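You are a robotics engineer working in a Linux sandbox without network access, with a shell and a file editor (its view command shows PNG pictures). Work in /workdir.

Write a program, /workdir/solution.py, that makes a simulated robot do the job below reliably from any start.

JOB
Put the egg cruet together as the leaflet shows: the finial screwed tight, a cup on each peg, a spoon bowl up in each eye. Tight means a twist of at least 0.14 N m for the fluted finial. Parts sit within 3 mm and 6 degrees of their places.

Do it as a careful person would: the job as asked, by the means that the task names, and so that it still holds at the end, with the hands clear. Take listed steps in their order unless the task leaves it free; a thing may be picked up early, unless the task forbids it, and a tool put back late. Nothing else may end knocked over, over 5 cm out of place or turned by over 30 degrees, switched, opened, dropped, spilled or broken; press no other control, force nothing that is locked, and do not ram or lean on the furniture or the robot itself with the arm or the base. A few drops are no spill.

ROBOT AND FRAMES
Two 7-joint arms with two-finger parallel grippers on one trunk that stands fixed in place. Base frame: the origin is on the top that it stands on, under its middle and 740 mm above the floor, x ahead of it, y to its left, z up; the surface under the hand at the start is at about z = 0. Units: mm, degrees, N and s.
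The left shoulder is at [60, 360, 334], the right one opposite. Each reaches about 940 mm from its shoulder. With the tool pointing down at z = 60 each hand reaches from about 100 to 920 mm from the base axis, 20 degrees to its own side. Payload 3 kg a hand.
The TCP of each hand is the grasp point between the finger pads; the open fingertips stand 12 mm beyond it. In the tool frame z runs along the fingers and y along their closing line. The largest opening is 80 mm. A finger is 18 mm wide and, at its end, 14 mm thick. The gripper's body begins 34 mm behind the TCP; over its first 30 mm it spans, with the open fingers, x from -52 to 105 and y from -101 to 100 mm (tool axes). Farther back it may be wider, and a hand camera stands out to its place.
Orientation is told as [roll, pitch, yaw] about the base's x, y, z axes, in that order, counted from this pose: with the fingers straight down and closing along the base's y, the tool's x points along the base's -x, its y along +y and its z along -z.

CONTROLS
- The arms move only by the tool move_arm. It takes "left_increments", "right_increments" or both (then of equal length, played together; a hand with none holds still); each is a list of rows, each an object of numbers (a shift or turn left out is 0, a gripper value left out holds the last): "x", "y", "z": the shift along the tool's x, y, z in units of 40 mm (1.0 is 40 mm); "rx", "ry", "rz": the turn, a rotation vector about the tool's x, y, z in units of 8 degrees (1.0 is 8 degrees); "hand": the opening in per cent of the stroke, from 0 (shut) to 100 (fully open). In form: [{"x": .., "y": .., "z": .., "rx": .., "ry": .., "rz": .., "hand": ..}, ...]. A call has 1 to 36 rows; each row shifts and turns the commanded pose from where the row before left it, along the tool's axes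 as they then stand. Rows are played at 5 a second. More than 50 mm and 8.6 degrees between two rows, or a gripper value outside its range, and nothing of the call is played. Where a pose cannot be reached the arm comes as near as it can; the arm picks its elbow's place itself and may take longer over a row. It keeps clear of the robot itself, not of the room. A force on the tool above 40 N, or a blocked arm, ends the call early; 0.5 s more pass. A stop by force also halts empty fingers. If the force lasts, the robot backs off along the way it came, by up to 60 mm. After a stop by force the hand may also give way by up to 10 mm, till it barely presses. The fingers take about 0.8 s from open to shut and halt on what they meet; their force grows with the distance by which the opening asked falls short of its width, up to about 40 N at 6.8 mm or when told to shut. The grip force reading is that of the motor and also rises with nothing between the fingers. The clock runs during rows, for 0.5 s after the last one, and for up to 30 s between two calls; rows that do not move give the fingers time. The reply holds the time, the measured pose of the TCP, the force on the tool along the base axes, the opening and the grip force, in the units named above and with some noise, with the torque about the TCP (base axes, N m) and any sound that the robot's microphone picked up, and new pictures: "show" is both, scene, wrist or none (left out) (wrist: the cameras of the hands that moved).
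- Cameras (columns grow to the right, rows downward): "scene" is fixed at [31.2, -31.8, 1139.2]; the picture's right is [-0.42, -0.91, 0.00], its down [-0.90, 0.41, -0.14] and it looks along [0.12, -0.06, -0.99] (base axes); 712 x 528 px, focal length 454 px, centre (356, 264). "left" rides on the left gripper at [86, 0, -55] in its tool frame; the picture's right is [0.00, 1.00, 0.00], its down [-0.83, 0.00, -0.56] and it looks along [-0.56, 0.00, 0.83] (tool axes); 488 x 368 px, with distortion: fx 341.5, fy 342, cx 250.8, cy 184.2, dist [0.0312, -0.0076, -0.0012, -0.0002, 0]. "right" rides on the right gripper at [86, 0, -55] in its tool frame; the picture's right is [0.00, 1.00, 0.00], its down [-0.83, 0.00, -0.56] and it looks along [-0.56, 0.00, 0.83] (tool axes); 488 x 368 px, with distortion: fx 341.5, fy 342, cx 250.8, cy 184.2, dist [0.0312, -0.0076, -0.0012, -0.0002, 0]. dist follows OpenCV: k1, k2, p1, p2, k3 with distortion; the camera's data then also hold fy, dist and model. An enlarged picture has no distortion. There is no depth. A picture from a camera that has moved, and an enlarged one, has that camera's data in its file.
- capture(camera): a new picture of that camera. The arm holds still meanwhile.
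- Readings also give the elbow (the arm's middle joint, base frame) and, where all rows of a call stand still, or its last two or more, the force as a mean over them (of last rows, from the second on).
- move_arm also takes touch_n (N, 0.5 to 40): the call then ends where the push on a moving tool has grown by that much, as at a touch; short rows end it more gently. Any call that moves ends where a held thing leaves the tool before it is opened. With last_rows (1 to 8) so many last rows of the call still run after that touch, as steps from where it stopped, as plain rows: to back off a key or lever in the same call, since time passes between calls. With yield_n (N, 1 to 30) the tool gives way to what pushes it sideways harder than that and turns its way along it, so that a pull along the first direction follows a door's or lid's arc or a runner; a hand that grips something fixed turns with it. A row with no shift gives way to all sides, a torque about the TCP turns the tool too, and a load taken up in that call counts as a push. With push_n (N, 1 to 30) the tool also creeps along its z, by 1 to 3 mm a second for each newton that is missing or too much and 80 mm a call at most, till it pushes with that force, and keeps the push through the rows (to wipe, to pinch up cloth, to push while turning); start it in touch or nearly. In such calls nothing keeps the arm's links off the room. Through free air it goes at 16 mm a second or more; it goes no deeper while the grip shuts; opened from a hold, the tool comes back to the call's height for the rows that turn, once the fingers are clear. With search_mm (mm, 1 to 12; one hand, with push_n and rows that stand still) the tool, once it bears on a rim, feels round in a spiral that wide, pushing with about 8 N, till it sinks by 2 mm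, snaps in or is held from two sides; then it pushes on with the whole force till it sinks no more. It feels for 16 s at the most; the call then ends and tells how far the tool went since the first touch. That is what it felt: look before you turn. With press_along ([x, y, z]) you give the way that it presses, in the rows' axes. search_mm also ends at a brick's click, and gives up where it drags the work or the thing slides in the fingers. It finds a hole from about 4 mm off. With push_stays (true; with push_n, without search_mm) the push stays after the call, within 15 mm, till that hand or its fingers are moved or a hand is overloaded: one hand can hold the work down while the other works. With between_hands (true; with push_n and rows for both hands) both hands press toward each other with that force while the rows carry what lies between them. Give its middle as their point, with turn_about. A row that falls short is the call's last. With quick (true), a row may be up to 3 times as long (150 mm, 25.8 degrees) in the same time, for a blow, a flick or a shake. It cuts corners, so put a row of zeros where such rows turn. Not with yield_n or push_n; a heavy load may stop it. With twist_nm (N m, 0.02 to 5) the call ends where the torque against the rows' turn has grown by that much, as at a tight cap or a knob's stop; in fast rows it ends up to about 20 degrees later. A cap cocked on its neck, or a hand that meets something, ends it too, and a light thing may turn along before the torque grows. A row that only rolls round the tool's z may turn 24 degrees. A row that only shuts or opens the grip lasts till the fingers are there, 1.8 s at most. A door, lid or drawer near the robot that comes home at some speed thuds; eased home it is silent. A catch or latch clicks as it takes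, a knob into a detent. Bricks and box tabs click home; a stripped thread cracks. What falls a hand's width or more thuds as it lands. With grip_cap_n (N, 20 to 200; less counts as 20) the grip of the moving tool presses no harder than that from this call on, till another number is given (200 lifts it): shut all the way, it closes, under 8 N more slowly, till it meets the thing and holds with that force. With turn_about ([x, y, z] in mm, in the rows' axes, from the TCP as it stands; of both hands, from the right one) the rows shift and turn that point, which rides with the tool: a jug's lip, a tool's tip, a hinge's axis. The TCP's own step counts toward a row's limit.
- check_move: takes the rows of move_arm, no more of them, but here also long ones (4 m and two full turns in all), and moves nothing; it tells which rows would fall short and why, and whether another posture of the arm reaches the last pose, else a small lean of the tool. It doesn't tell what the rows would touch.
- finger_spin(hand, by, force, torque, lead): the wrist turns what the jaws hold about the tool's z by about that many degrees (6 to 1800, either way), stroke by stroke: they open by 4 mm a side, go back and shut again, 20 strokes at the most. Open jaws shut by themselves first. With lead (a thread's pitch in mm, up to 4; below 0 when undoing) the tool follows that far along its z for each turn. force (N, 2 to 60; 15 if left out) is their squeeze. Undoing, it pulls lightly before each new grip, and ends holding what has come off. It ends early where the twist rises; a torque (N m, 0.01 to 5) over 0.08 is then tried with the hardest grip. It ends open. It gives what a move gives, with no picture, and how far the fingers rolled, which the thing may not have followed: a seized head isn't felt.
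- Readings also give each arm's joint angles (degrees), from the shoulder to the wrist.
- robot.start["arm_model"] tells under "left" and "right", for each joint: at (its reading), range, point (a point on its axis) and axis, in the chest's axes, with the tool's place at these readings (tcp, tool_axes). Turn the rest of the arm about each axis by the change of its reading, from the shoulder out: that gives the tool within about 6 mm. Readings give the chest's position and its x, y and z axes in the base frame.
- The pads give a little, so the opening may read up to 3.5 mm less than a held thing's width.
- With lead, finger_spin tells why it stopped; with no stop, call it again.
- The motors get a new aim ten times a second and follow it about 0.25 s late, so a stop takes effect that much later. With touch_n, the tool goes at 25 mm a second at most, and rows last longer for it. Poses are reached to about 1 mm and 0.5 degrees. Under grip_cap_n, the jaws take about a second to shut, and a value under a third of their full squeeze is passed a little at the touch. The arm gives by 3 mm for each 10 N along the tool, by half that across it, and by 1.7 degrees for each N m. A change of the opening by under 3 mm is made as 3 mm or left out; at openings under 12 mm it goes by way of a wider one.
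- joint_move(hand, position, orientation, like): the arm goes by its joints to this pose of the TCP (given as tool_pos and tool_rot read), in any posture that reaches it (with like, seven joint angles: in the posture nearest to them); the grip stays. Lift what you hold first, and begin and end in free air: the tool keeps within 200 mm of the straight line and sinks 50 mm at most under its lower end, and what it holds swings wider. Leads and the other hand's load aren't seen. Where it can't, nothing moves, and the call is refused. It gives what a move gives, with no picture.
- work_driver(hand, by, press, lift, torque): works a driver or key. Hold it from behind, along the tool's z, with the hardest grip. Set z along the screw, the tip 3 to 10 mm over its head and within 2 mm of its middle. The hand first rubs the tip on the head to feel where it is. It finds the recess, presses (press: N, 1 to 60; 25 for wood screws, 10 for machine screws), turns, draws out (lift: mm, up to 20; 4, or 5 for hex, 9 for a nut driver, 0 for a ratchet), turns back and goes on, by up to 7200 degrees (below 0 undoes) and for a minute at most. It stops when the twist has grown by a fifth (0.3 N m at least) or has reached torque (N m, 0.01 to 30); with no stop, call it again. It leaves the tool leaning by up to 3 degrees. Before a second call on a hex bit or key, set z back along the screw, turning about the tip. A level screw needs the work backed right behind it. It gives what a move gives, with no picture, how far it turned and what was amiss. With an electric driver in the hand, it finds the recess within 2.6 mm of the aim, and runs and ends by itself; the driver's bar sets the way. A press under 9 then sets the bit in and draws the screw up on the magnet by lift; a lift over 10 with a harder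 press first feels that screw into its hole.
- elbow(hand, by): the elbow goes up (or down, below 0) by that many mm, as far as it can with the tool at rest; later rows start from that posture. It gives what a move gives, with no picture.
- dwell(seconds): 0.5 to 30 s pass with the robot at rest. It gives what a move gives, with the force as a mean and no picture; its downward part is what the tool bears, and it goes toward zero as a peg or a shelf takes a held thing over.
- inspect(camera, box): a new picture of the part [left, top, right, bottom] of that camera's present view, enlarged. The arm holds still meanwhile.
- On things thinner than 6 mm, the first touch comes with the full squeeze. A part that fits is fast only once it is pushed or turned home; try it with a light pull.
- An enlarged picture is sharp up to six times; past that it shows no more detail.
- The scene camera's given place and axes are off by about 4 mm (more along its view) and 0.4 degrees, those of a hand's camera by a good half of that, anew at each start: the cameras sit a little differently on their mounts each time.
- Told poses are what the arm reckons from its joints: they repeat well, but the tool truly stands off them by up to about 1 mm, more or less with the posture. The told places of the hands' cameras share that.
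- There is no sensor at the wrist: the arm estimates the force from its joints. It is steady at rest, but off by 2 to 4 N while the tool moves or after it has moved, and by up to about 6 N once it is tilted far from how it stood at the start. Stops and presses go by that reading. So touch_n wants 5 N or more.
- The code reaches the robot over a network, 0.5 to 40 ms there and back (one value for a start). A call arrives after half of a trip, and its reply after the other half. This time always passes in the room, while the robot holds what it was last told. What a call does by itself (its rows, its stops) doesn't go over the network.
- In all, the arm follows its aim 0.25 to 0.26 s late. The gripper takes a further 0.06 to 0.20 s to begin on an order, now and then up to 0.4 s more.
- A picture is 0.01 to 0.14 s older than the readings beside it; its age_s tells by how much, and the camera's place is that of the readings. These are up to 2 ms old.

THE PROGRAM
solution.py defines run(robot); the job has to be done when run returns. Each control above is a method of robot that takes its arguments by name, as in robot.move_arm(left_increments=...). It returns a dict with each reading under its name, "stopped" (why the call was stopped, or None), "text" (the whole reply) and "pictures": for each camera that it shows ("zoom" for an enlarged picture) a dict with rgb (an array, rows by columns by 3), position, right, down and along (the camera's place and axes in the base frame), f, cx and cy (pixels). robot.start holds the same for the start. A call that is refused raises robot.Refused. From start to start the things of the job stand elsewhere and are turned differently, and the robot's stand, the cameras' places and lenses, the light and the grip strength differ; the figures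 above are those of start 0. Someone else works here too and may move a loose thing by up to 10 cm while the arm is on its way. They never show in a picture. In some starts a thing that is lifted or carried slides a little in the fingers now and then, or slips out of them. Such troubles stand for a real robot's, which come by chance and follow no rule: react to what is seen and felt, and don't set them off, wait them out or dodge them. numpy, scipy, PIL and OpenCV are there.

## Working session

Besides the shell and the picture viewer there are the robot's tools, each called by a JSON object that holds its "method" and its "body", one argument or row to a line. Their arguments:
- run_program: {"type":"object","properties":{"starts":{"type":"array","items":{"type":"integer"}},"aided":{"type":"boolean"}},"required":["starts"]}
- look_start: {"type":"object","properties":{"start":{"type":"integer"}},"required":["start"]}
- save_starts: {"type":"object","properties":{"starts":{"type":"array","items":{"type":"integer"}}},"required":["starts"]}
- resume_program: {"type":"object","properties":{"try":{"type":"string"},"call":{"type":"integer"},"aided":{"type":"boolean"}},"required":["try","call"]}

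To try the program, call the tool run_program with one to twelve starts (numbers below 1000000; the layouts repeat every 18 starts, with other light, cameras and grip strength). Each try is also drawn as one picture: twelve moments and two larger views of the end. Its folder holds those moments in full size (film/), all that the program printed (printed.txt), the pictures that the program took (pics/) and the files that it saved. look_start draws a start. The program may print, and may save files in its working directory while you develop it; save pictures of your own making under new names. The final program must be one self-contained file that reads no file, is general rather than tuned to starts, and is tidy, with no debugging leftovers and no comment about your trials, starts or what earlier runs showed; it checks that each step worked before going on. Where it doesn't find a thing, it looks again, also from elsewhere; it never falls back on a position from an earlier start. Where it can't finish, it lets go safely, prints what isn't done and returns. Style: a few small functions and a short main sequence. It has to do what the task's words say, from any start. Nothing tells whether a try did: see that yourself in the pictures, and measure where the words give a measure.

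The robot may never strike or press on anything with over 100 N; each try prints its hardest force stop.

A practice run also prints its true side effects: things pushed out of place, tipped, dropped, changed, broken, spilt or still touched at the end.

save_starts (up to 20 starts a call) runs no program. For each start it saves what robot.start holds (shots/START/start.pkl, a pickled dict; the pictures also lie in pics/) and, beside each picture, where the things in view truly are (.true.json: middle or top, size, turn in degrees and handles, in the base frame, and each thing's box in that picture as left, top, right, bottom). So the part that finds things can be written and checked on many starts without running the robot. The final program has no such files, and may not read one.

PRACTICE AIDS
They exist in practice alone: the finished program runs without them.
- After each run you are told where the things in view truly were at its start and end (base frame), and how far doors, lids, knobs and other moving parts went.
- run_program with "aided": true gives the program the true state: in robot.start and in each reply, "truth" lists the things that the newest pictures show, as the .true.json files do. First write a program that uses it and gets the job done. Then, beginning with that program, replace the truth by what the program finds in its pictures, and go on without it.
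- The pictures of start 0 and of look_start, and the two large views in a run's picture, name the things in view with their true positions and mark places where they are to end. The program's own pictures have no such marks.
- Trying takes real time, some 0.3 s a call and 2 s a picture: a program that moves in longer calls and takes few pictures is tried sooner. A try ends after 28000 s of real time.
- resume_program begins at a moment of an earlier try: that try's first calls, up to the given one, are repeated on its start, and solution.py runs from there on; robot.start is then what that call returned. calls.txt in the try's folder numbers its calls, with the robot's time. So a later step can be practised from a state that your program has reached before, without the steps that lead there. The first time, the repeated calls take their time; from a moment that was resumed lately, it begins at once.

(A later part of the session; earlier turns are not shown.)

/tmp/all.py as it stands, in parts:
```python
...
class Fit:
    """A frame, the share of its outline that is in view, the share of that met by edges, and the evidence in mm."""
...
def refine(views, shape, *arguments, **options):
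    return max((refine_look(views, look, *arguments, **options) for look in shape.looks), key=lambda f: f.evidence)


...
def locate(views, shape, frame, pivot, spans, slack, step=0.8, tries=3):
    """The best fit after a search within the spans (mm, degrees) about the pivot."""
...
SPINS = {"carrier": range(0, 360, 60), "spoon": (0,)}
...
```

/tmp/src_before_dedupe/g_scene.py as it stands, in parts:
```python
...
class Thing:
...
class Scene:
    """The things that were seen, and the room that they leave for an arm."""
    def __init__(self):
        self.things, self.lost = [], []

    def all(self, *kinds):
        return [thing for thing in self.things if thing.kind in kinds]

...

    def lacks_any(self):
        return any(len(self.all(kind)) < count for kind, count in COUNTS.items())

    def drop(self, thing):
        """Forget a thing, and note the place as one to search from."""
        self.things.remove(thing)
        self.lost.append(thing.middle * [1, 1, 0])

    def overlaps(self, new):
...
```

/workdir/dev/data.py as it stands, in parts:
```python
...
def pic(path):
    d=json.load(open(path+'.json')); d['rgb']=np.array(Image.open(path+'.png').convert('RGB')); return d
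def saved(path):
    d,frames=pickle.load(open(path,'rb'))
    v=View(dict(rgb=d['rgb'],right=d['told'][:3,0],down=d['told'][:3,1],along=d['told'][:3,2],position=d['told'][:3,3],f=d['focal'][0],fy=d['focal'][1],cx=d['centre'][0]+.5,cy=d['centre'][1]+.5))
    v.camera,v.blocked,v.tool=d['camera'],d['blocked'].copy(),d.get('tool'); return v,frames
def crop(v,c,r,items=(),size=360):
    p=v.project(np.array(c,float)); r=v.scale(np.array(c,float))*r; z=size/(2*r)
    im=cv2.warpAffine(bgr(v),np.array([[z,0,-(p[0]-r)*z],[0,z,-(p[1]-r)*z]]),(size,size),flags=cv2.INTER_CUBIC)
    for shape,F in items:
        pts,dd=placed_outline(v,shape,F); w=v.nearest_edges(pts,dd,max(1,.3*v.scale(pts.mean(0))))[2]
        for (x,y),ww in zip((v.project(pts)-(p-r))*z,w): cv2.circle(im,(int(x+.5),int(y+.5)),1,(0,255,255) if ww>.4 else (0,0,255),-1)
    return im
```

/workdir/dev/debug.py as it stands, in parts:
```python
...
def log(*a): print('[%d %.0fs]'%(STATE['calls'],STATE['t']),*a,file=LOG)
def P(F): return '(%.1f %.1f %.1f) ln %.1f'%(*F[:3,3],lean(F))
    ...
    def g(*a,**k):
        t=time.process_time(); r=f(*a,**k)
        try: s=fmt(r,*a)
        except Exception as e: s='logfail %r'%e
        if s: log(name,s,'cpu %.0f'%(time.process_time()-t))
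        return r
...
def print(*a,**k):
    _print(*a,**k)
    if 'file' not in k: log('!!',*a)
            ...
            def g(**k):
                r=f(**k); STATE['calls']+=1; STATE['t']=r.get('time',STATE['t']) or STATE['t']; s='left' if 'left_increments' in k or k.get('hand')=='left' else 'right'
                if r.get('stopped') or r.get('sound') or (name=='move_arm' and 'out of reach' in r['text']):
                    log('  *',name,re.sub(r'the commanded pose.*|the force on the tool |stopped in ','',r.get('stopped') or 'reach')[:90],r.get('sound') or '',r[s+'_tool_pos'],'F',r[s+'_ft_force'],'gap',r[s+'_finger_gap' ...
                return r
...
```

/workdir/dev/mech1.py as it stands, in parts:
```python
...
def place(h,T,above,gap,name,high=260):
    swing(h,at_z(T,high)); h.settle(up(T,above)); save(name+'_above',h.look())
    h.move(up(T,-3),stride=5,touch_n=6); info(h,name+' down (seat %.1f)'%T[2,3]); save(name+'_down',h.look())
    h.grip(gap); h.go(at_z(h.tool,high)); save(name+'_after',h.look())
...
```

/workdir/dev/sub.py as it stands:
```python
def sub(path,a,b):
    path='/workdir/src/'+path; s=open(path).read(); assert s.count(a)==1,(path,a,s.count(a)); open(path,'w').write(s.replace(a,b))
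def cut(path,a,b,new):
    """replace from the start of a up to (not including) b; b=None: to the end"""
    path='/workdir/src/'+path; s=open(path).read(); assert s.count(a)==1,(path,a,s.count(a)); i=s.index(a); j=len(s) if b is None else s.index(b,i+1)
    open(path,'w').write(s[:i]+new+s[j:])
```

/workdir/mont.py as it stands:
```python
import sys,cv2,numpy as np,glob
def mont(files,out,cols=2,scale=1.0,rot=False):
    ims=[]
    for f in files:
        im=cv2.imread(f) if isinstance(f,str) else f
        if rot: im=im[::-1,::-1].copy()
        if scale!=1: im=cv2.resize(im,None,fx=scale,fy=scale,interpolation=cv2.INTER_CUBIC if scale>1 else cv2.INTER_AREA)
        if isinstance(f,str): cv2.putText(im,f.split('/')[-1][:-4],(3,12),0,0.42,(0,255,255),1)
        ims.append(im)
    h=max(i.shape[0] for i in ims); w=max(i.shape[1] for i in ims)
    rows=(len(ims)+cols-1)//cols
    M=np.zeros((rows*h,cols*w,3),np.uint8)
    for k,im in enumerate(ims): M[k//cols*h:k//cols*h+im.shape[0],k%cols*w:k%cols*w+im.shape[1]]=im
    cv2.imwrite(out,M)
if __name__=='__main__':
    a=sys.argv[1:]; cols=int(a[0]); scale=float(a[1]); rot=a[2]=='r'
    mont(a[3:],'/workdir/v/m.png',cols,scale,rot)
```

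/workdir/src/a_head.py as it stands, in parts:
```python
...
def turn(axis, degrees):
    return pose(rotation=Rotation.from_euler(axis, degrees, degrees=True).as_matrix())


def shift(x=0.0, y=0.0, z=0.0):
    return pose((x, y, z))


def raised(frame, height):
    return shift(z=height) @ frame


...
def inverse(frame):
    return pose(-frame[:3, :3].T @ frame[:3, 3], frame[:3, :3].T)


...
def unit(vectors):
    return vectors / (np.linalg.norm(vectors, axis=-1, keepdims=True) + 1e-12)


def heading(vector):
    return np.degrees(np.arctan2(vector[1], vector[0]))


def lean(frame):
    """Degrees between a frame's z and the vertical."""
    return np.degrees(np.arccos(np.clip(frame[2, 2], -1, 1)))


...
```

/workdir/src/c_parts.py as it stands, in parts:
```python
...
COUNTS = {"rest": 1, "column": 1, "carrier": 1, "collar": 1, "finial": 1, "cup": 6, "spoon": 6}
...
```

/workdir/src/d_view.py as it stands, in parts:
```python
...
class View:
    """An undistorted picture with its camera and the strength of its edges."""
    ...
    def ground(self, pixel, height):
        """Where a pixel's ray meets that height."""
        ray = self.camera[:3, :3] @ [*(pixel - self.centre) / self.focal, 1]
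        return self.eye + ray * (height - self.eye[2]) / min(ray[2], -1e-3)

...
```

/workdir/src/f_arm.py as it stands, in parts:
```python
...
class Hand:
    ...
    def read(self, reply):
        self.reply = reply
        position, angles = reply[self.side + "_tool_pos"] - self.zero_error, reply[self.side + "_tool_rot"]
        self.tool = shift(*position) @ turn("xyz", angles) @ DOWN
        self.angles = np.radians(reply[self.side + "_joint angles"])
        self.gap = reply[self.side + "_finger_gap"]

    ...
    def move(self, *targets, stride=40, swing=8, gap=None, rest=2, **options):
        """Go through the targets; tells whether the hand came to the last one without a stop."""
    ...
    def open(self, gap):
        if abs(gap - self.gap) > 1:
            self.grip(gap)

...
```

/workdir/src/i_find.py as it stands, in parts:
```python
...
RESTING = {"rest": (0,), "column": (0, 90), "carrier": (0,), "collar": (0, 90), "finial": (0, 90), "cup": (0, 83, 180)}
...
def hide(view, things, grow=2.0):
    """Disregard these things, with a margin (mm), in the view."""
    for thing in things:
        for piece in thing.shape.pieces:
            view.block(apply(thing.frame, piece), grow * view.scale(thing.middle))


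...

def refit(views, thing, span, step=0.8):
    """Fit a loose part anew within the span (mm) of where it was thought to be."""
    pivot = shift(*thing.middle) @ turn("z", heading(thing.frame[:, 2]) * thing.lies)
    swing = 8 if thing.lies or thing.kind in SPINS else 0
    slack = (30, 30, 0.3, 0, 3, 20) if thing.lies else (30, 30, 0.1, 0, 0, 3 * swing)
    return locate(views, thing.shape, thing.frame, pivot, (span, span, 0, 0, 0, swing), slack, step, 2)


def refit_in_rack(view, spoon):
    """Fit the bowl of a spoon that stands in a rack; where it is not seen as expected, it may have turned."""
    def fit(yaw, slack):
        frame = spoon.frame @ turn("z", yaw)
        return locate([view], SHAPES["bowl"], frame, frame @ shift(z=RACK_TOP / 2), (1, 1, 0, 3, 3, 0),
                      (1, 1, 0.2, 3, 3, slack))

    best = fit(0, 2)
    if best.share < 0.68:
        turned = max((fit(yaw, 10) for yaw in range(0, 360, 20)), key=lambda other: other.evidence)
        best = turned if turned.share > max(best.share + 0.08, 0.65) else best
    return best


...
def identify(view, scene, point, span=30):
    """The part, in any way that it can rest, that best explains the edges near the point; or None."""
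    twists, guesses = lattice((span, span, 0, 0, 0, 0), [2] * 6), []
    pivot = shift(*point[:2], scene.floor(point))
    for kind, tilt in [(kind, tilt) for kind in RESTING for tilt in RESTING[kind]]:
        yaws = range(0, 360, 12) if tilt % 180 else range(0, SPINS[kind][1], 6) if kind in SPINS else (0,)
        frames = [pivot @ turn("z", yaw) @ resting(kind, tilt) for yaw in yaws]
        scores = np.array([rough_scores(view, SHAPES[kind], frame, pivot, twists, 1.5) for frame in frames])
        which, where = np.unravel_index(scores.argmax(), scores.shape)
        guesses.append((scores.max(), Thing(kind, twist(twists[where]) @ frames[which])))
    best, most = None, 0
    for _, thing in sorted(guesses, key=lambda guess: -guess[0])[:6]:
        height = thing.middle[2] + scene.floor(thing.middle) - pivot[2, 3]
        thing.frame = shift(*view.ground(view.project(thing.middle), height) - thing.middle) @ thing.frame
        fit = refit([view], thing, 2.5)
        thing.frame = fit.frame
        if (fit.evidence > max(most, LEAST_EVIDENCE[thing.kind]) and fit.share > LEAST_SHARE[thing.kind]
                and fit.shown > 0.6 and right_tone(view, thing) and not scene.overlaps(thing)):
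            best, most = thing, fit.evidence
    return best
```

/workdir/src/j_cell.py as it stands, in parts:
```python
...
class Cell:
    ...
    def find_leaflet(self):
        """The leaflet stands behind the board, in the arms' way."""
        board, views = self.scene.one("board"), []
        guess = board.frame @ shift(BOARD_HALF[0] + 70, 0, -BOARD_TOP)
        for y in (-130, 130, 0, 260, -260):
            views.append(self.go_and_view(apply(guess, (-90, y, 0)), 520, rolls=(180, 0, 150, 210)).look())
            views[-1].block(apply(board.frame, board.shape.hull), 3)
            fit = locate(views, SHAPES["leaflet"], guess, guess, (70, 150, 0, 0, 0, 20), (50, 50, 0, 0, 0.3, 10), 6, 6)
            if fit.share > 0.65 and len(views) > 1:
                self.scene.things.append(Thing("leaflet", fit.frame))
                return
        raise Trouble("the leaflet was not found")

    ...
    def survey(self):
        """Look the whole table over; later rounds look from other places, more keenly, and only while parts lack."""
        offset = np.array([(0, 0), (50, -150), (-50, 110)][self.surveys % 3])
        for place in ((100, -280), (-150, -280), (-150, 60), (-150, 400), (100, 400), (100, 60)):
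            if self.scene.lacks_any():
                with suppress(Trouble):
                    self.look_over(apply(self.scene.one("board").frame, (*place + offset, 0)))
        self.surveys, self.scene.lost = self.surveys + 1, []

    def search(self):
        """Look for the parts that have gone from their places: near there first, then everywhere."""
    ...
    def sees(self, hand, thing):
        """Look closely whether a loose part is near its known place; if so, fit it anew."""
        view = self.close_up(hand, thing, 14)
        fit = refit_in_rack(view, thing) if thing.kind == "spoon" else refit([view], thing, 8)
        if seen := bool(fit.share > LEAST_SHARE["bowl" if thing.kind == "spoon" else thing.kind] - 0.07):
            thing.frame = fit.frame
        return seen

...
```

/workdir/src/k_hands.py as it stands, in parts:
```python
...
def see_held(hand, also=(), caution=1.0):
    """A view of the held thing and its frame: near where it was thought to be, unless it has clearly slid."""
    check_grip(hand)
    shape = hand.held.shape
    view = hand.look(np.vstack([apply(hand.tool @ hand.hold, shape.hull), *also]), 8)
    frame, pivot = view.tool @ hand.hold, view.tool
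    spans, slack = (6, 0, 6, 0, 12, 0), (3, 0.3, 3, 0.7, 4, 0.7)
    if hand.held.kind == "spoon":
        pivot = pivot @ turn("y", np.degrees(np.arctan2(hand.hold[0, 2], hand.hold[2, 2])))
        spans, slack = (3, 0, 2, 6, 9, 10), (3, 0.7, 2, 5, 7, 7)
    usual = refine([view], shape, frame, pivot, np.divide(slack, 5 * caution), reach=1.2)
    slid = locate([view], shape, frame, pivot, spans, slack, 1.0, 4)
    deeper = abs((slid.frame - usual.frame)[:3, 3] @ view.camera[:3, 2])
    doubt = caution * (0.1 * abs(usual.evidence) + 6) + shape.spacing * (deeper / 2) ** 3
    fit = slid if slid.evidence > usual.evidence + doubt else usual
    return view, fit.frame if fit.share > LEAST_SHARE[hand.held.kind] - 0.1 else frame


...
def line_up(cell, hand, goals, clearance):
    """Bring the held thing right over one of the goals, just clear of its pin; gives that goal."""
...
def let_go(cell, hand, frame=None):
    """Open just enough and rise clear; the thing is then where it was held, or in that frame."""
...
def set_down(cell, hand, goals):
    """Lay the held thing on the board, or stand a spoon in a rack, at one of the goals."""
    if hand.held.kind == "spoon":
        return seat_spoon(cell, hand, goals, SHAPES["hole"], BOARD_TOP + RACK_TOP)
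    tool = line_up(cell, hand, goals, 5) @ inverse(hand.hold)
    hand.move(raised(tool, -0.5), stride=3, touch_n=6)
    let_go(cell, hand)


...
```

```bash
cd /workdir && ls runs/040_start131/o60* runs/040_start131/o86* runs/040_start143/o04*; ls runs/040_start127/o58* runs/040_start127/o76*; python3 mont.py 3 1 n runs/040_start127/film/11_1509s.png runs/040_start127/o767*.png runs/040_start131/o601*.png runs/040_start131/o863*.png runs/040_start143/o044*.png runs/040_start143/o049*.png; sed -n 1,200p runs/040_start130/log.txt | grep -n "column" | cut -c1-190; sed -n '/^\[549 /,/^\[720 /p' runs/040_start139/log.txt | cut -c1-170 | sed -n 12,34p
```

```text
runs/040_start131/o601_sees_cup.pkl
runs/040_start131/o601_sees_cup.png
runs/040_start131/o863_sees_cup.pkl
runs/040_start131/o863_sees_cup.png
runs/040_start143/o044_find_leaflet_leaflet.pkl
runs/040_start143/o044_find_leaflet_leaflet.png
runs/040_start143/o049_find_leaflet_leaflet.pkl
runs/040_start143/o049_find_leaflet_leaflet.png
runs/040_start127/o581_seen_in_seat_bowl.pkl
runs/040_start127/o581_seen_in_seat_bowl.png
runs/040_start127/o589_sees_bowl.pkl
runs/040_start127/o589_sees_bowl.png
runs/040_start127/o760_see_held_spoon.pkl
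runs/040_start127/o760_see_held_spoon.png
runs/040_start127/o760_ways_to_socket_eye.pkl
runs/040_start127/o760_ways_to_socket_eye.png
runs/040_start127/o762_see_held_spoon.pkl
runs/040_start127/o762_see_held_spoon.png
runs/040_start127/o762_ways_to_socket_eye.pkl
runs/040_start127/o762_ways_to_socket_eye.png
runs/040_start127/o767_seen_in_seat_bowl.pkl
runs/040_start127/o767_seen_in_seat_bowl.png
10:[67 137s] identify [393.  13.] -> ('column', [381.5, 7.4, 29.0], 0) cpu 3
25:[131 250s] choose_plan column [382.   7.  29.] right cost 3.7 | (382 9 33) yaw 59 tilt 45 -> (356 -118 79) yaw 60 tilt 45 cpu 2
26:[133 252s]   sees column d [-1.   0.1  0.   0.  -0.  -0. ] share 0.79 shown 1.00 ev 69 (380.5 7.6 9.0) ln 0.0
29:[146 270s]   see_held column d [ 2.2  0.3 -0.7 -0.4 -9.8 -0.4] share 0.47 shown 0.66 ev 14 (356.7 -117.8 155.6) ln 9.8
39:[162 307s]   see_held column d [-15.   -0.1  12.   -0.3  -1.6  -0.4] share 0.85 shown 0.71 ev 58 (354.6 -121.0 134.7) ln 1.4
49:[178 344s]   see_held column d [-10.5  -0.1  10.1  -0.1  -0.6  -0.2] share 0.82 shown 0.72 ev 56 (352.8 -122.4 138.3) ln 0.2
58:[187 373s] !! Trying anew: the column does not go on
60:[192 381s]   see_held column d [-5.3 -0.2  7.   0.1 -0.5  0.1] share 0.91 shown 0.70 ev 63 (416.7 -458.0 22.2) ln 0.5
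62:[209 404s] choose_plan column [ 416. -460.   37.] right cost 0.7 | (418 -459 40) yaw 15 tilt 59 -> (357 -118 79) yaw 30 tilt 59 cpu 1
63:[211 406s]   sees column d [-0.7  0.7 -0.  -0.  -0.  -0. ] share 0.42 shown 1.00 ev 12 (415.5 -459.4 17.5) ln 0.3
66:[224 424s]   see_held column d [-5.7  0.2  4.5  0.2  1.2  0.5] share 0.79 shown 0.75 ev 53 (353.7 -121.8 148.1) ln 1.3
69:[232 437s]   seen_in_seat column d [-0.5  0.2 -0.2 -0.  -0.   0. ] share 0.80 shown 1.00 ev 78 (354.7 -120.4 55.3) ln 0.0
[614 1172s] !! Trying anew: the left hand did not get through: out of reach
[622 1189s] choose_plan none cpu 4
[622 1189s] choose_plan none cpu 4
[622 1189s] make_room done cpu 44
[626 1221s] choose_plan none cpu 5
[626 1221s] choose_plan none cpu 5
[626 1221s] make_room done cpu 46
[641 1285s] choose_plan cup [ 30. 193.  27.] right cost 15.0 | (31 191 50) yaw -30 tilt 59 -> (288 -58 76) yaw -164 tilt 60 cpu 6
[643 1286s]   sees cup d [-1.4  0.5  0.  -0.  -0.  -0. ] share 0.89 shown 0.84 ev 148 (28.3 193.4 0.1) ln 0.0
[651 1299s] take gap 41.8 cpu 0
[657 1314s]   usual d [ 0.3  0.   0.   0.  -0.3  0.1] share 0.80 ev 79
[657 1314s]   see_held cup d [ 0.7  0.1 -0.4  0.3  0.1  0.6] share 0.85 shown 0.53 ev 87 (290.0 -58.0 57.0) ln 0.6
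[661 1320s]   * move_arm row 6 (right hand): changed by as much as was asked;   [288.5, -58.6, 74.3] F [4.5, -0.9, 1.0] gap 41.8
[661 1320s] lower True dz -0.6 cpu 0
[665 1324s]   seen_in_seat cup d [ 1.   0.7  0.1 -0.  -0.  -0. ] share 0.86 shown 0.77 ev 130 (289.8 -58.5 25.6) ln 0.0
[676 1352s] choose_plan spoon [ 315. -265.   64.] left cost 0.3 | (317 -264 109) yaw 0 tilt 45 -> (369 4 173) yaw -120 tilt 45 cpu 1
[678 1353s]   sees bowl d [ 0.9  0.1  0.   0.8 -0.6 -0.3] share 0.84 shown 1.00 ev 28 (316.4 -264.6 9.0) ln 1.0
[686 1366s] take gap 18.2 cpu 1
[690 1373s]   usual d [ 0.1 -0.1  1.6  0.2 -0.7  0.6] share 0.78 ev 28
[690 1373s]   see_held spoon d [ 0.2 -0.   1.   0.2 -0.7  0.9] share 0.77 shown 0.83 ev 27 (471.4 -179.8 119.5) ln 0.9
[690 1373s] gauge_spoon (470 -180 218) yaw -120 tilt 44 (470.9 -179.9 120.2) ln 0.8 cpu 3
[697 1385s]   usual d [-0. -0.  0. -0. -0.  0.] share 0.81 ev 29
[697 1385s]   see_held spoon d [-0.1  0.1  0.2 -0.3  0.5  0.3] share 0.79 shown 0.84 ev 29 (371.8 7.7 117.8) ln 0.8
```

View /workdir/v/m.png

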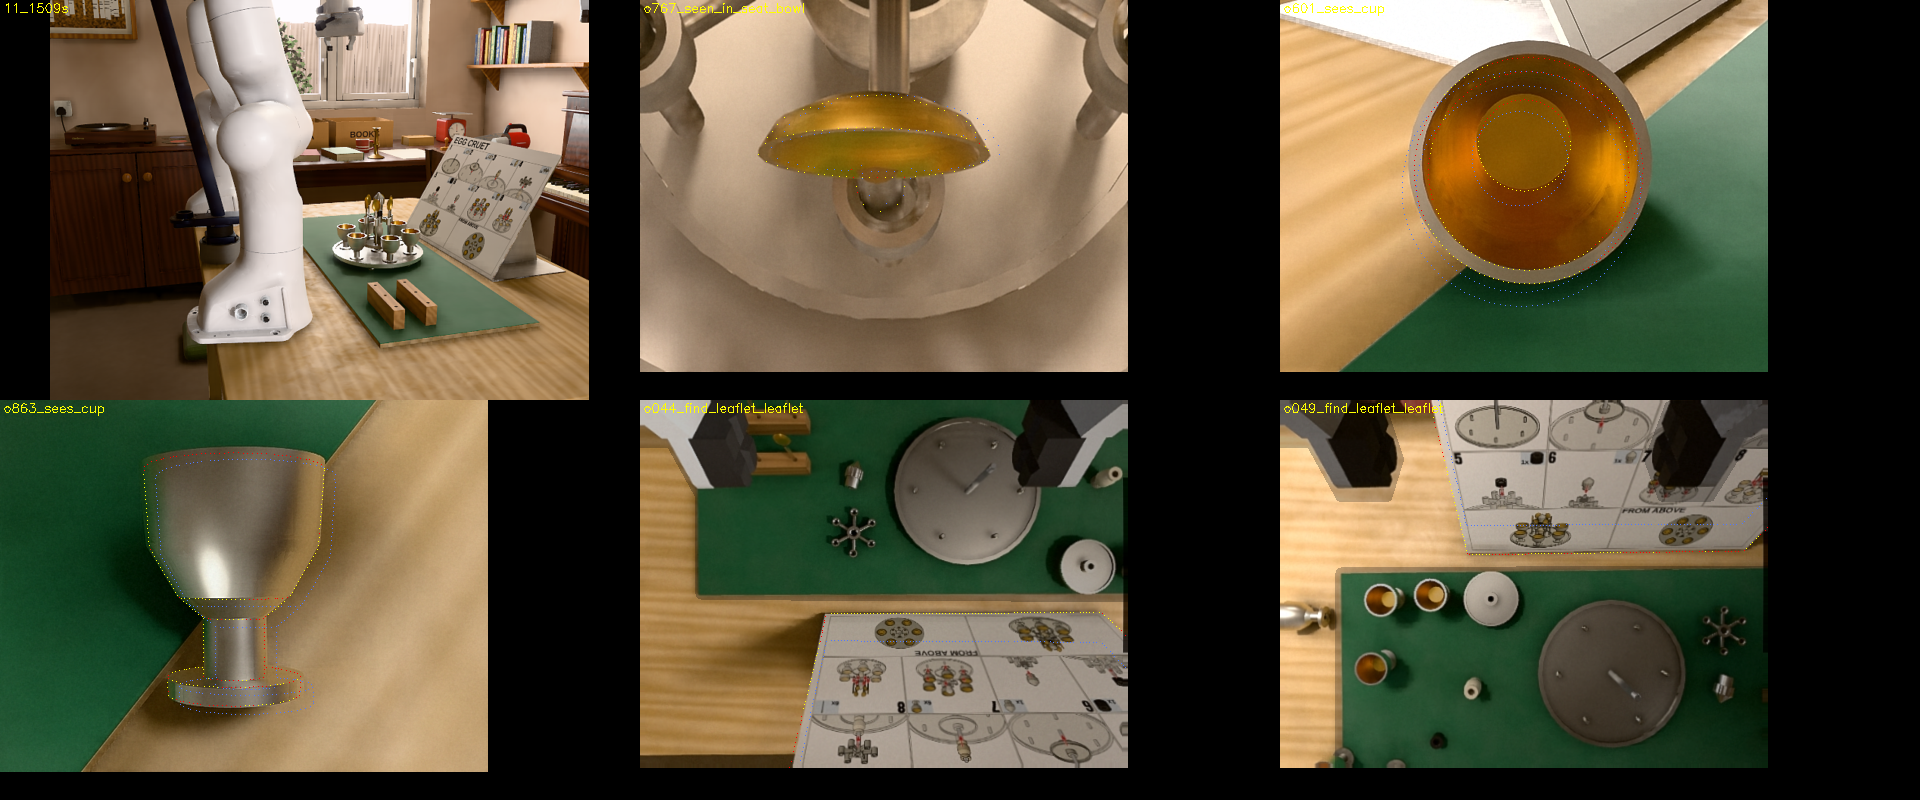

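```bash
cd /workdir && sed -n 26,48p runs/040_start130/log.txt | cut -c1-180; rm -f v/m.png; python3 mont.py 4 0.8 n runs/040_start130/o146*.png runs/040_start130/o162*.png runs/040_start130/o178*.png runs/040_start130/o192*.png; for r in 040_start126 034_start67 036_start103; do grep "choose_plan carrier" runs/$r/log.txt | cut -c1-130; done
```

```text
[133 252s]   sees column d [-1.   0.1  0.   0.  -0.  -0. ] share 0.79 shown 1.00 ev 69 (380.5 7.6 9.0) ln 0.0
[141 265s] take gap 19.0 cpu 0
[146 270s]   usual d [ 0.4  0.   0.5  0.  -0.3  0. ] share 0.35 ev 0
[146 270s]   see_held column d [ 2.2  0.3 -0.7 -0.4 -9.8 -0.4] share 0.47 shown 0.66 ev 14 (356.7 -117.8 155.6) ln 9.8
[150 278s]   * move_arm row 16 (right hand): changed by as much as was asked;   [356.9, -117.0, 99.6] F [1.0, 2.6, -3.9] gap 19.2
[151 279s]   * move_arm row 3 (right hand): changed by as much as was asked;   [356.8, -116.8, 98.1] F [1.2, 4.2, -2.0] gap 19.2
[152 286s]   * move_arm row 4 (right hand): it sank and bears again, or is held from two sides;   [356.2, -116.4, 97.5] F [1.6, 0.4, -3.2] gap 19.2
[153 287s]   * move_arm row 2 (right hand): changed by as much as was asked;   [356.2, -116.2, 97.2] F [1.1, 1.4, -1.7] gap 19.4
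[154 294s]   * move_arm row 4 (right hand): it sank and bears again, or is held from two sides;   [356.2, -115.4, 96.5] F [0.7, 0.4, -1.0] gap 19.4
[155 295s]   * move_arm row 2 (right hand): changed by as much as was asked;   [356.2, -115.4, 96.4] F [-0.3, 1.8, -1.9] gap 19.4
[156 301s]   * move_arm row 4 (right hand): it sank and bears again, or is held from two sides;   [357.3, -116.3, 96.2] F [-0.7, 2.5, -3.3] gap 19.7
[156 301s] lower False dz 19.0 cpu 0
[162 307s]   usual d [-0.1  0.  -0.1  0.  -0.6  0. ] share 0.27 ev -9
[162 307s]   see_held column d [-15.   -0.1  12.   -0.3  -1.6  -0.4] share 0.85 shown 0.71 ev 58 (354.6 -121.0 134.7) ln 1.4
[166 315s]   * move_arm row 17 (right hand): changed by as much as was asked;   [358.4, -118.1, 96.4] F [2.2, 3.4, -4.1] gap 19.9
[167 316s]   * move_arm row 3 (right hand): changed by as much as was asked;   [358.5, -118.2, 95.5] F [1.2, 2.5, -4.1] gap 20.2
[168 322s]   * move_arm row 4 (right hand): it sank and bears again, or is held from two sides;   [359.3, -116.4, 94.3] F [0.8, 1.5, -5.0] gap 20.2
[169 323s]   * move_arm row 2 (right hand): changed by as much as was asked;   [359.2, -116.4, 94.1] F [1.0, 2.7, -3.9] gap 20.2
[170 330s]   * move_arm row 4 (right hand): it sank and bears again, or is held from two sides;   [359.3, -118.1, 93.1] F [1.7, 2.8, -2.8] gap 20.4
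[171 331s]   * move_arm row 2 (right hand): changed by as much as was asked;   [359.2, -118.2, 92.8] F [0.2, 1.8, -5.7] gap 20.4
[172 338s]   * move_arm row 4 (right hand): it sank and bears again, or is held from two sides;   [358.8, -117.1, 91.7] F [-0.1, 2.0, -3.0] gap 20.4
[172 338s] lower False dz 14.5 cpu 0
[178 344s]   usual d [ 0.1  0.   0.4 -0.  -0.3 -0. ] share 0.34 ev -1
[173 327s] choose_plan carrier [ 441. -338.   17.] right cost 0.6 | (442 -340 25) yaw -66 tilt 45 -> (356 -119 111) yaw 30 tilt 45
[192 349s] choose_plan carrier [ 436. -415.   17.] right cost 0.6 | (437 -413 25) yaw 49 tilt 44 -> (356 -119 111) yaw 30 tilt 45 
[171 308s] choose_plan carrier [ 462. -215.   17.] left cost 1.4 | (460 -216 25) yaw -148 tilt 37 -> (356 -21 111) yaw -29 tilt 38
[236 416s] choose_plan carrier [ 421. -255.   17.] right cost 0.5 | (423 -255 25) yaw -23 tilt 44 -> (356 -19 111) yaw 30 tilt 45 
[201 364s] choose_plan carrier [ 464. -214.   17.] left cost 1.4 | (462 -214 25) yaw -148 tilt 38 -> (356 -20 111) yaw -30 tilt 38
[242 439s] choose_plan carrier [ 409. -241.   17.] right cost 0.5 | (411 -242 25) yaw -33 tilt 44 -> (357 -18 111) yaw 29 tilt 45 
```

View /workdir/v/m.png

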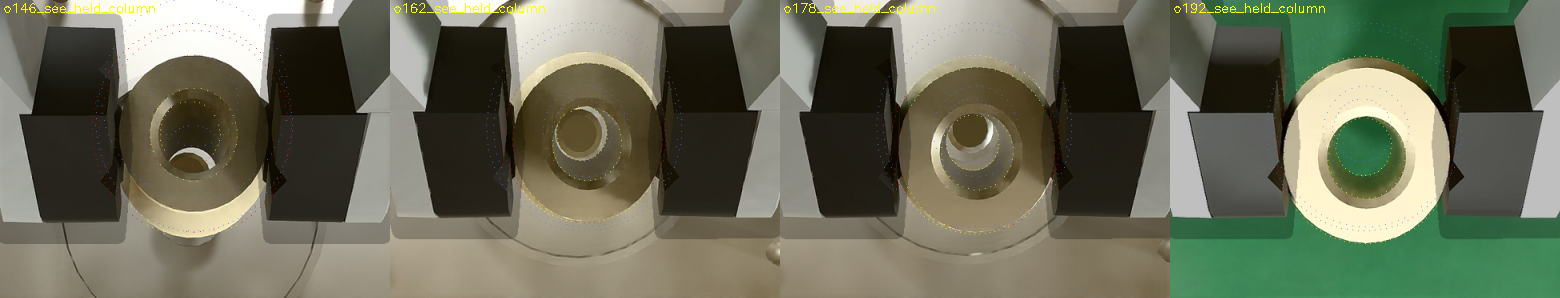

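```bash
cd /workdir && cat > /tmp/t70.py <<'EOF'
import re,glob,numpy as np
rows=[]
for f in sorted(glob.glob('/workdir/runs/0[34]*/log.txt')):
    if f.split('/')[-2]<'036': continue
    L=open(f).read().split('\n')
    for a,b in zip(L,L[1:]):
        m=re.search(r'usual d \[(.*?)\] share (\S+) ev (\S+)',a); n=re.search(r'^\[(\d+) .*see_held (\w+) d \[(.*?)\] share (\S+) shown (\S+) ev (\S+)',b)
        if m and n:
            d=np.array(n[3].split(),float); rows.append((f.split('/')[-2],n[1],n[2],d,float(m[2]),float(m[3]),float(n[4]),float(n[6])))
for k in('rest','column','carrier','collar','finial','cup','spoon'):
    r=[x for x in rows if x[2]==k]; u=np.array([x[4] for x in r]); s=np.array([x[6] for x in r])
    print(k,len(r),'usual share pct 0,5,50',np.percentile(u,[0,5,50]).round(2),'slid',np.percentile(s,[0,5,50]).round(2))
    for x in r:
        if (np.linalg.norm(x[3][:3])>4.5 or abs(x[3][4])>7 and k!='spoon'): print('   ',x[0],x[1],x[3],'usual %.2f %d slid %.2f %d'%x[4:])
EOF
python3 /tmp/t70.py; grep -h "^\[.*take gap" runs/0{36,37,38,40}*/log.txt | awk '{print $5}' | sort -n | uniq -c | awk '{printf "%s:%s ",$2,$1}'
```

```text
rest 28 usual share pct 0,5,50 [0.33 0.36 0.5 ] slid [0.38 0.48 0.6 ]
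    036_start73 196 [-6.9 -0.   6.  -0.  -3.8 -0.1] usual 0.46 31 slid 0.61 72
    036_start74 122 [-7.2 -0.2  4.7  0.3 -1.6  0.2] usual 0.38 7 slid 0.47 32
    036_start76 184 [-7.  -0.   5.3 -0.  -2.1 -0. ] usual 0.47 35 slid 0.62 74
    036_start78 123 [-6.9 -0.1  6.  -0.  -2.6 -0.1] usual 0.39 12 slid 0.57 59
    036_start88 114 [-6.7 -0.   6.2  0.1 -2.4  0.1] usual 0.51 47 slid 0.61 73
    037_start106 118 [-7.7 -0.   6.2  0.1 -1.9  0.1] usual 0.54 53 slid 0.61 72
    037_start83 111 [-8.2  0.1  4.5 -0.3  0.1 -0.4] usual 0.33 -4 slid 0.51 43
    037_start87 136 [-7.  -0.1  6.3  0.1 -2.   0.1] usual 0.43 23 slid 0.56 57
    037_start91 117 [-7.1 -0.1  5.4  0.1 -2.2  0.1] usual 0.48 37 slid 0.60 67
    038_start105 115 [-7.  -0.1  5.5  0.1 -1.3  0. ] usual 0.44 25 slid 0.58 60
    038_start109 120 [-6.7  0.   5.6 -0.1 -1.7 -0.2] usual 0.51 43 slid 0.59 63
    038_start110 128 [-6.3 -0.3  5.5  0.3 -4.   0.3] usual 0.49 37 slid 0.63 75
    038_start120 136 [-7.   0.1  5.6 -0.3 -1.9 -0.3] usual 0.46 31 slid 0.62 73
    040_start126 118 [-7.4 -0.1  5.8  0.1 -2.3  0.1] usual 0.56 56 slid 0.64 78
    040_start127 110 [-6.3  0.1  4.8 -0.2 -2.7 -0.2] usual 0.43 21 slid 0.55 53
    040_start128 124 [-6.9  0.   5.2 -0.1 -2.3 -0.1] usual 0.55 54 slid 0.60 67
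    040_start129 176 [-7.2 -0.1  5.  -0.  -2.5 -0.1] usual 0.45 26 slid 0.57 59
    040_start130 108 [-7.7 -0.2  5.2  0.  -0.8 -0. ] usual 0.40 14 slid 0.56 58
    040_start131 114 [-6.7 -0.1  5.1 -0.1 -1.7 -0.2] usual 0.54 50 slid 0.59 63
    040_start138 112 [-7.  -0.2  5.4  0.2 -2.6  0.2] usual 0.56 59 slid 0.62 72
    040_start139 176 [-7.  -0.2  6.   0.3 -1.9  0.3] usual 0.54 51 slid 0.63 76
    040_start140 153 [-6.9 -0.1  5.9  0.1 -2.7  0.1] usual 0.57 58 slid 0.60 69
    040_start141 116 [-6.8  0.   5.4 -0.  -3.1 -0. ] usual 0.60 68 slid 0.61 71
    040_start142 112 [-6.7 -0.   5.   0.2 -3.8  0.3] usual 0.52 45 slid 0.61 69
    040_start143 323 [-7.6 -0.2  4.7  0.2 -2.1  0.1] usual 0.54 51 slid 0.59 64
column 37 usual share pct 0,5,50 [0.27 0.35 0.72] slid [0.47 0.56 0.81]
    040_start130 146 [ 2.2  0.3 -0.7 -0.4 -9.8 -0.4] usual 0.35 0 slid 0.47 14
    040_start130 162 [-15.   -0.1  12.   -0.3  -1.6  -0.4] usual 0.27 -9 slid 0.85 58
    040_start130 178 [-10.5  -0.1  10.1  -0.1  -0.6  -0.2] usual 0.34 -1 slid 0.82 56
    040_start130 192 [-5.3 -0.2  7.   0.1 -0.5  0.1] usual 0.50 17 slid 0.91 63
    040_start130 224 [-5.7  0.2  4.5  0.2  1.2  0.5] usual 0.40 5 slid 0.79 53
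carrier 27 usual share pct 0,5,50 [0.31 0.37 0.65] slid [0.41 0.51 0.67]
collar 27 usual share pct 0,5,50 [0.36 0.57 0.84] slid [0.56 0.65 0.85]
finial 38 usual share pct 0,5,50 [0.19 0.32 0.65] slid [0.45 0.49 0.7 ]
    036_start88 254 [-6.5 -0.5  6.5 -0.3  1.2  0. ] usual 0.54 20 slid 0.59 27
    038_start99 294 [ 6.6  0.1 -6.6  0.1 -4.7  0.1] usual 0.62 22 slid 0.45 7
    040_start126 356 [-0.8 -0.3  4.8 -0.3  2.  -0.1] usual 0.19 -13 slid 0.54 16
cup 160 usual share pct 0,5,50 [0.35 0.58 0.75] slid [0.58 0.68 0.8 ]
    037_start106 550 [-4.5  0.   2.7  0.2  0.2 -0.2] usual 0.93 92 slid 0.91 96
spoon 595 usual share pct 0,5,50 [0.24 0.5  0.73] slid [0.31 0.53 0.74]
3.1:2 3.2:22 3.3:5 3.4:12 17.1:1 17.2:5 17.3:5 17.4:9 17.5:4 17.6:3 17.7:1 17.8:2 17.9:4 18.0:29 18.1:41 18.2:37 18.3:5 18.4:7 18.5:6 19.0:1 20.8:2 20.9:4 21.0:1 21.1:2 21.2:2 21.6:1 21.7:1 21.8:7 21.9:1 22.0:3 22.1:4 22.3:2 22.4:3 24.5:1 24.6:14 24.7:5 24.8:8 24.9:1 25.2:1 39.6:3 39.7:4 39.8:1 41.2:6 41.3:6 41.4:8 41.5:2 41.6:6 41.7:4 41.8:7 41.9:7 42.0:8 42.1:5 42.2:5 42.3:4 42.4:7 42.5:7 42.6:11 42.7:11 42.8:9 42.9:17 43.0:17 43.1:4 43.2:11 53.8:1 53.9:1 70.6:5 70.7:9 70.8:9 70.9:4 
```

```bash
cd /workdir && cp -r src /tmp/src_040 && cat > /tmp/e2.py <<'EOF'
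exec(open('/workdir/dev/sub.py').read())
sub('k_hands.py','''    spans, slack = (6, 0, 6, 0, 12, 0), (3, 0.3, 3, 0.7, 4, 0.7)
''','''    reach = 15 if hand.held.kind == "column" else 6
    spans, slack = (reach, 0, reach, 0, 12, 0), (3, 0.3, 3, 0.7, 4, 0.7)
''')
sub('k_hands.py','''    fit = slid if slid.evidence > usual.evidence + doubt else usual
''','''    fit = slid if slid.evidence > usual.evidence + doubt or slid.share > max(usual.share + 0.28, 0.6) else usual
''')
sub('k_hands.py','''    tool = line_up(cell, hand, goals, 5) @ inverse(hand.hold)
    hand.move(raised(tool, -0.5), stride=3, touch_n=6)
    let_go(cell, hand)
''','''    goal = line_up(cell, hand, goals, 5)
    for _ in range(2):
        hand.move(raised(goal @ inverse(hand.hold), -0.5), stride=3, touch_n=6)
        if (hand.tool @ hand.hold - goal)[2, 3] < 2:
            break
    let_go(cell, hand, goal)
''')
sub('j_cell.py','if fit.share > 0.65 and len(views) > 1:','if len(views) > 1 and fit.share > 0.75 - 0.05 * len(views):')
sub('g_scene.py','self.things, self.lost = [], []','self.things, self.lost, self.strayed = [], [], set()')
sub('g_scene.py','''    def lacks_any(self):
        return any(len(self.all(kind)) < count for kind, count in COUNTS.items())
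''','''    def lacking(self):
        return {kind for kind, count in COUNTS.items() if len(self.all(kind)) < count}
''')
sub('g_scene.py','''        self.things.remove(thing)
''','''        self.things.remove(thing)
        self.strayed.add(thing.kind)
''')
s=open('/workdir/src/j_cell.py').read().replace('lacks_any()','lacking()'); open('/workdir/src/j_cell.py','w').write(s)
cut('i_find.py','def refit(views','def refit_in_rack','''def refit(view, scene, thing, span):
    """Fit a loose part anew within the span (mm) of its place. One that has strayed may be propped up on something."""
    pivot = shift(*thing.middle) @ turn("z", heading(thing.frame[:, 2]) * thing.lies)
    swing = 8 if thing.lies or thing.kind in SPINS else 0
    slack = (30, 30, 0.3, 0, 3, 20) if thing.lies else (30, 30, 0.1, 0, 0, 3 * swing)
    fit = locate([view], thing.shape, thing.frame, pivot, (span, span, 0, 0, 0, swing), slack, 0.8, 2)
    if thing.kind not in scene.strayed or not 0.25 < fit.share < 0.7:
        return fit
    middle = Thing(thing.kind, fit.frame).middle
    starts = [np.r_[nearer * unit(view.eye - middle), 0, 0, 0] for nearer in (-8, 4, 16, 28)]
    propped = max((refine([view], thing.shape, fit.frame, shift(*middle), [20] * 6, start, 2.5) for start in starts),
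                  key=lambda other: other.evidence)
    return propped if propped.share > fit.share + 0.08 else fit


''')
sub('i_find.py','''    for kind, tilt in [(kind, tilt) for kind in RESTING for tilt in RESTING[kind]]:
''','''    ways = RESTING | {kind: range(0, 181, 12) for kind in scene.strayed & scene.lacking() & set(RESTING)}
    for kind, tilt in [(kind, tilt) for kind in ways for tilt in ways[kind]]:
''')
sub('i_find.py','fit = refit([view], thing, 2.5)','fit = refit(view, scene, thing, 2.5)')
sub('j_cell.py','refit([view], thing, 8)','refit(view, self.scene, thing, 8)')
EOF
python3 /tmp/e2.py && cat > /tmp/t71.py <<'EOF'
exec(open('/workdir/dev/data.py').read())
ims=[]
sc=Scene(); st=shift(355,-20,9); sc.things=[Thing('stand',st),Thing('board',st)]; sc.strayed={'cup','rest'}
for f in ('o601_sees_cup','o863_sees_cup'):
    v,fr=saved('/workdir/runs/040_start131/%s.pkl'%f); t=Thing('cup',fr[0]); t0=time.time(); g=refit(v,sc,t,8); t.frame=g.frame
    print(f,t.middle.round(1),round(lean(g.frame)),round(heading(g.frame[:,2])),'%.2f %.0f'%(g.share,g.evidence),'%.1fs'%(time.time()-t0)); ims.append(crop(v,t.middle,45,[(t.shape,g.frame)],300))
def scan(run,P,kind,err,first,nmax):
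    n=0; sc.strayed={kind}
    for f in sorted(glob.glob('/workdir/runs/%s/pics/*.json'%run))[first:]:
        d=json.load(open(f))
        if 'position' not in d: continue
        ax=np.array([d[k] for k in('right','down','along')]).T; loc=(P-d['position'])@ax; px=loc[:2]/loc[2]*d['f']+[d['cx'],d['cy']]
        if d['f']>600 and loc[2]>330 and (abs(px-[244,184])<[110,90]).all():
            v=View(pic(f[:-5]),err); hide(v,sc.things,5); t0=time.time()
            c=v.ground(np.array([244,184.]),P[2]); r=identify(v,sc,c)
            print(f[-16:],c.round(),r and (r.kind,r.middle.round(),round(lean(r.frame)),round(heading(r.frame[:,2])),round(Fit([v],r.shape,r.frame).share,2)),'%.0fs'%(time.time()-t0),flush=True)
            ims.append(crop(v,P,60,[(r.shape,r.frame)] if r else [],300)); n+=1
            if n>=nmax: break
scan('040_start131',np.array([508,263,24.]),'cup',inverse(v.told)@v.camera,200,4)
v0,fr=saved('/workdir/runs/038_start113/o158_seen_in_seat_rest.pkl')
scan('038_start113',np.array([368,31,41.]),'rest',inverse(v0.told)@v0.camera,0,6)
mont(ims,'/workdir/v/m.png',6)
EOF
rm -f v/m.png; python3 /tmp/t71.py
```

```text
o601_sees_cup [508.6 263.6  24.5] 70 128 0.90 179 0.4s
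o863_sees_cup [507.  263.1  24.2] 69 127 0.63 81 0.3s
cs/896_zoom.json [500. 283.  24.] ('cup', array([507., 265.,  20.]), 69, 128, np.float64(0.77)) 9s
cs/898_zoom.json [490. 282.  24.] ('cup', array([507., 265.,  20.]), 69, 128, np.float64(0.77)) 9s
cs/899_zoom.json [523. 281.  24.] ('cup', array([507., 265.,  20.]), 69, 128, np.float64(0.76)) 9s
cs/905_zoom.json [486. 278.  24.] ('cup', array([508., 265.,  18.]), 69, 128, np.float64(0.75)) 9s
cs/206_zoom.json [365.  29.  41.] ('rest', array([369.,  31.,  38.]), 171, 114, np.float64(0.67)) 10s
cs/216_zoom.json [373.  -2.  41.] None 10s
cs/267_zoom.json [363.  27.  41.] ('rest', array([369.,  31.,  42.]), 172, 123, np.float64(0.74)) 11s
cs/299_zoom.json [361.  28.  41.] ('rest', array([368.,  31.,  43.]), 172, 121, np.float64(0.68)) 11s
cs/303_zoom.json [349.  14.  41.] ('rest', array([369.,  31.,  40.]), 172, 117, np.float64(0.77)) 11s
cs/330_zoom.json [366.  27.  41.] ('rest', array([369.,  31.,  42.]), 171, 120, np.float64(0.7)) 11s
```

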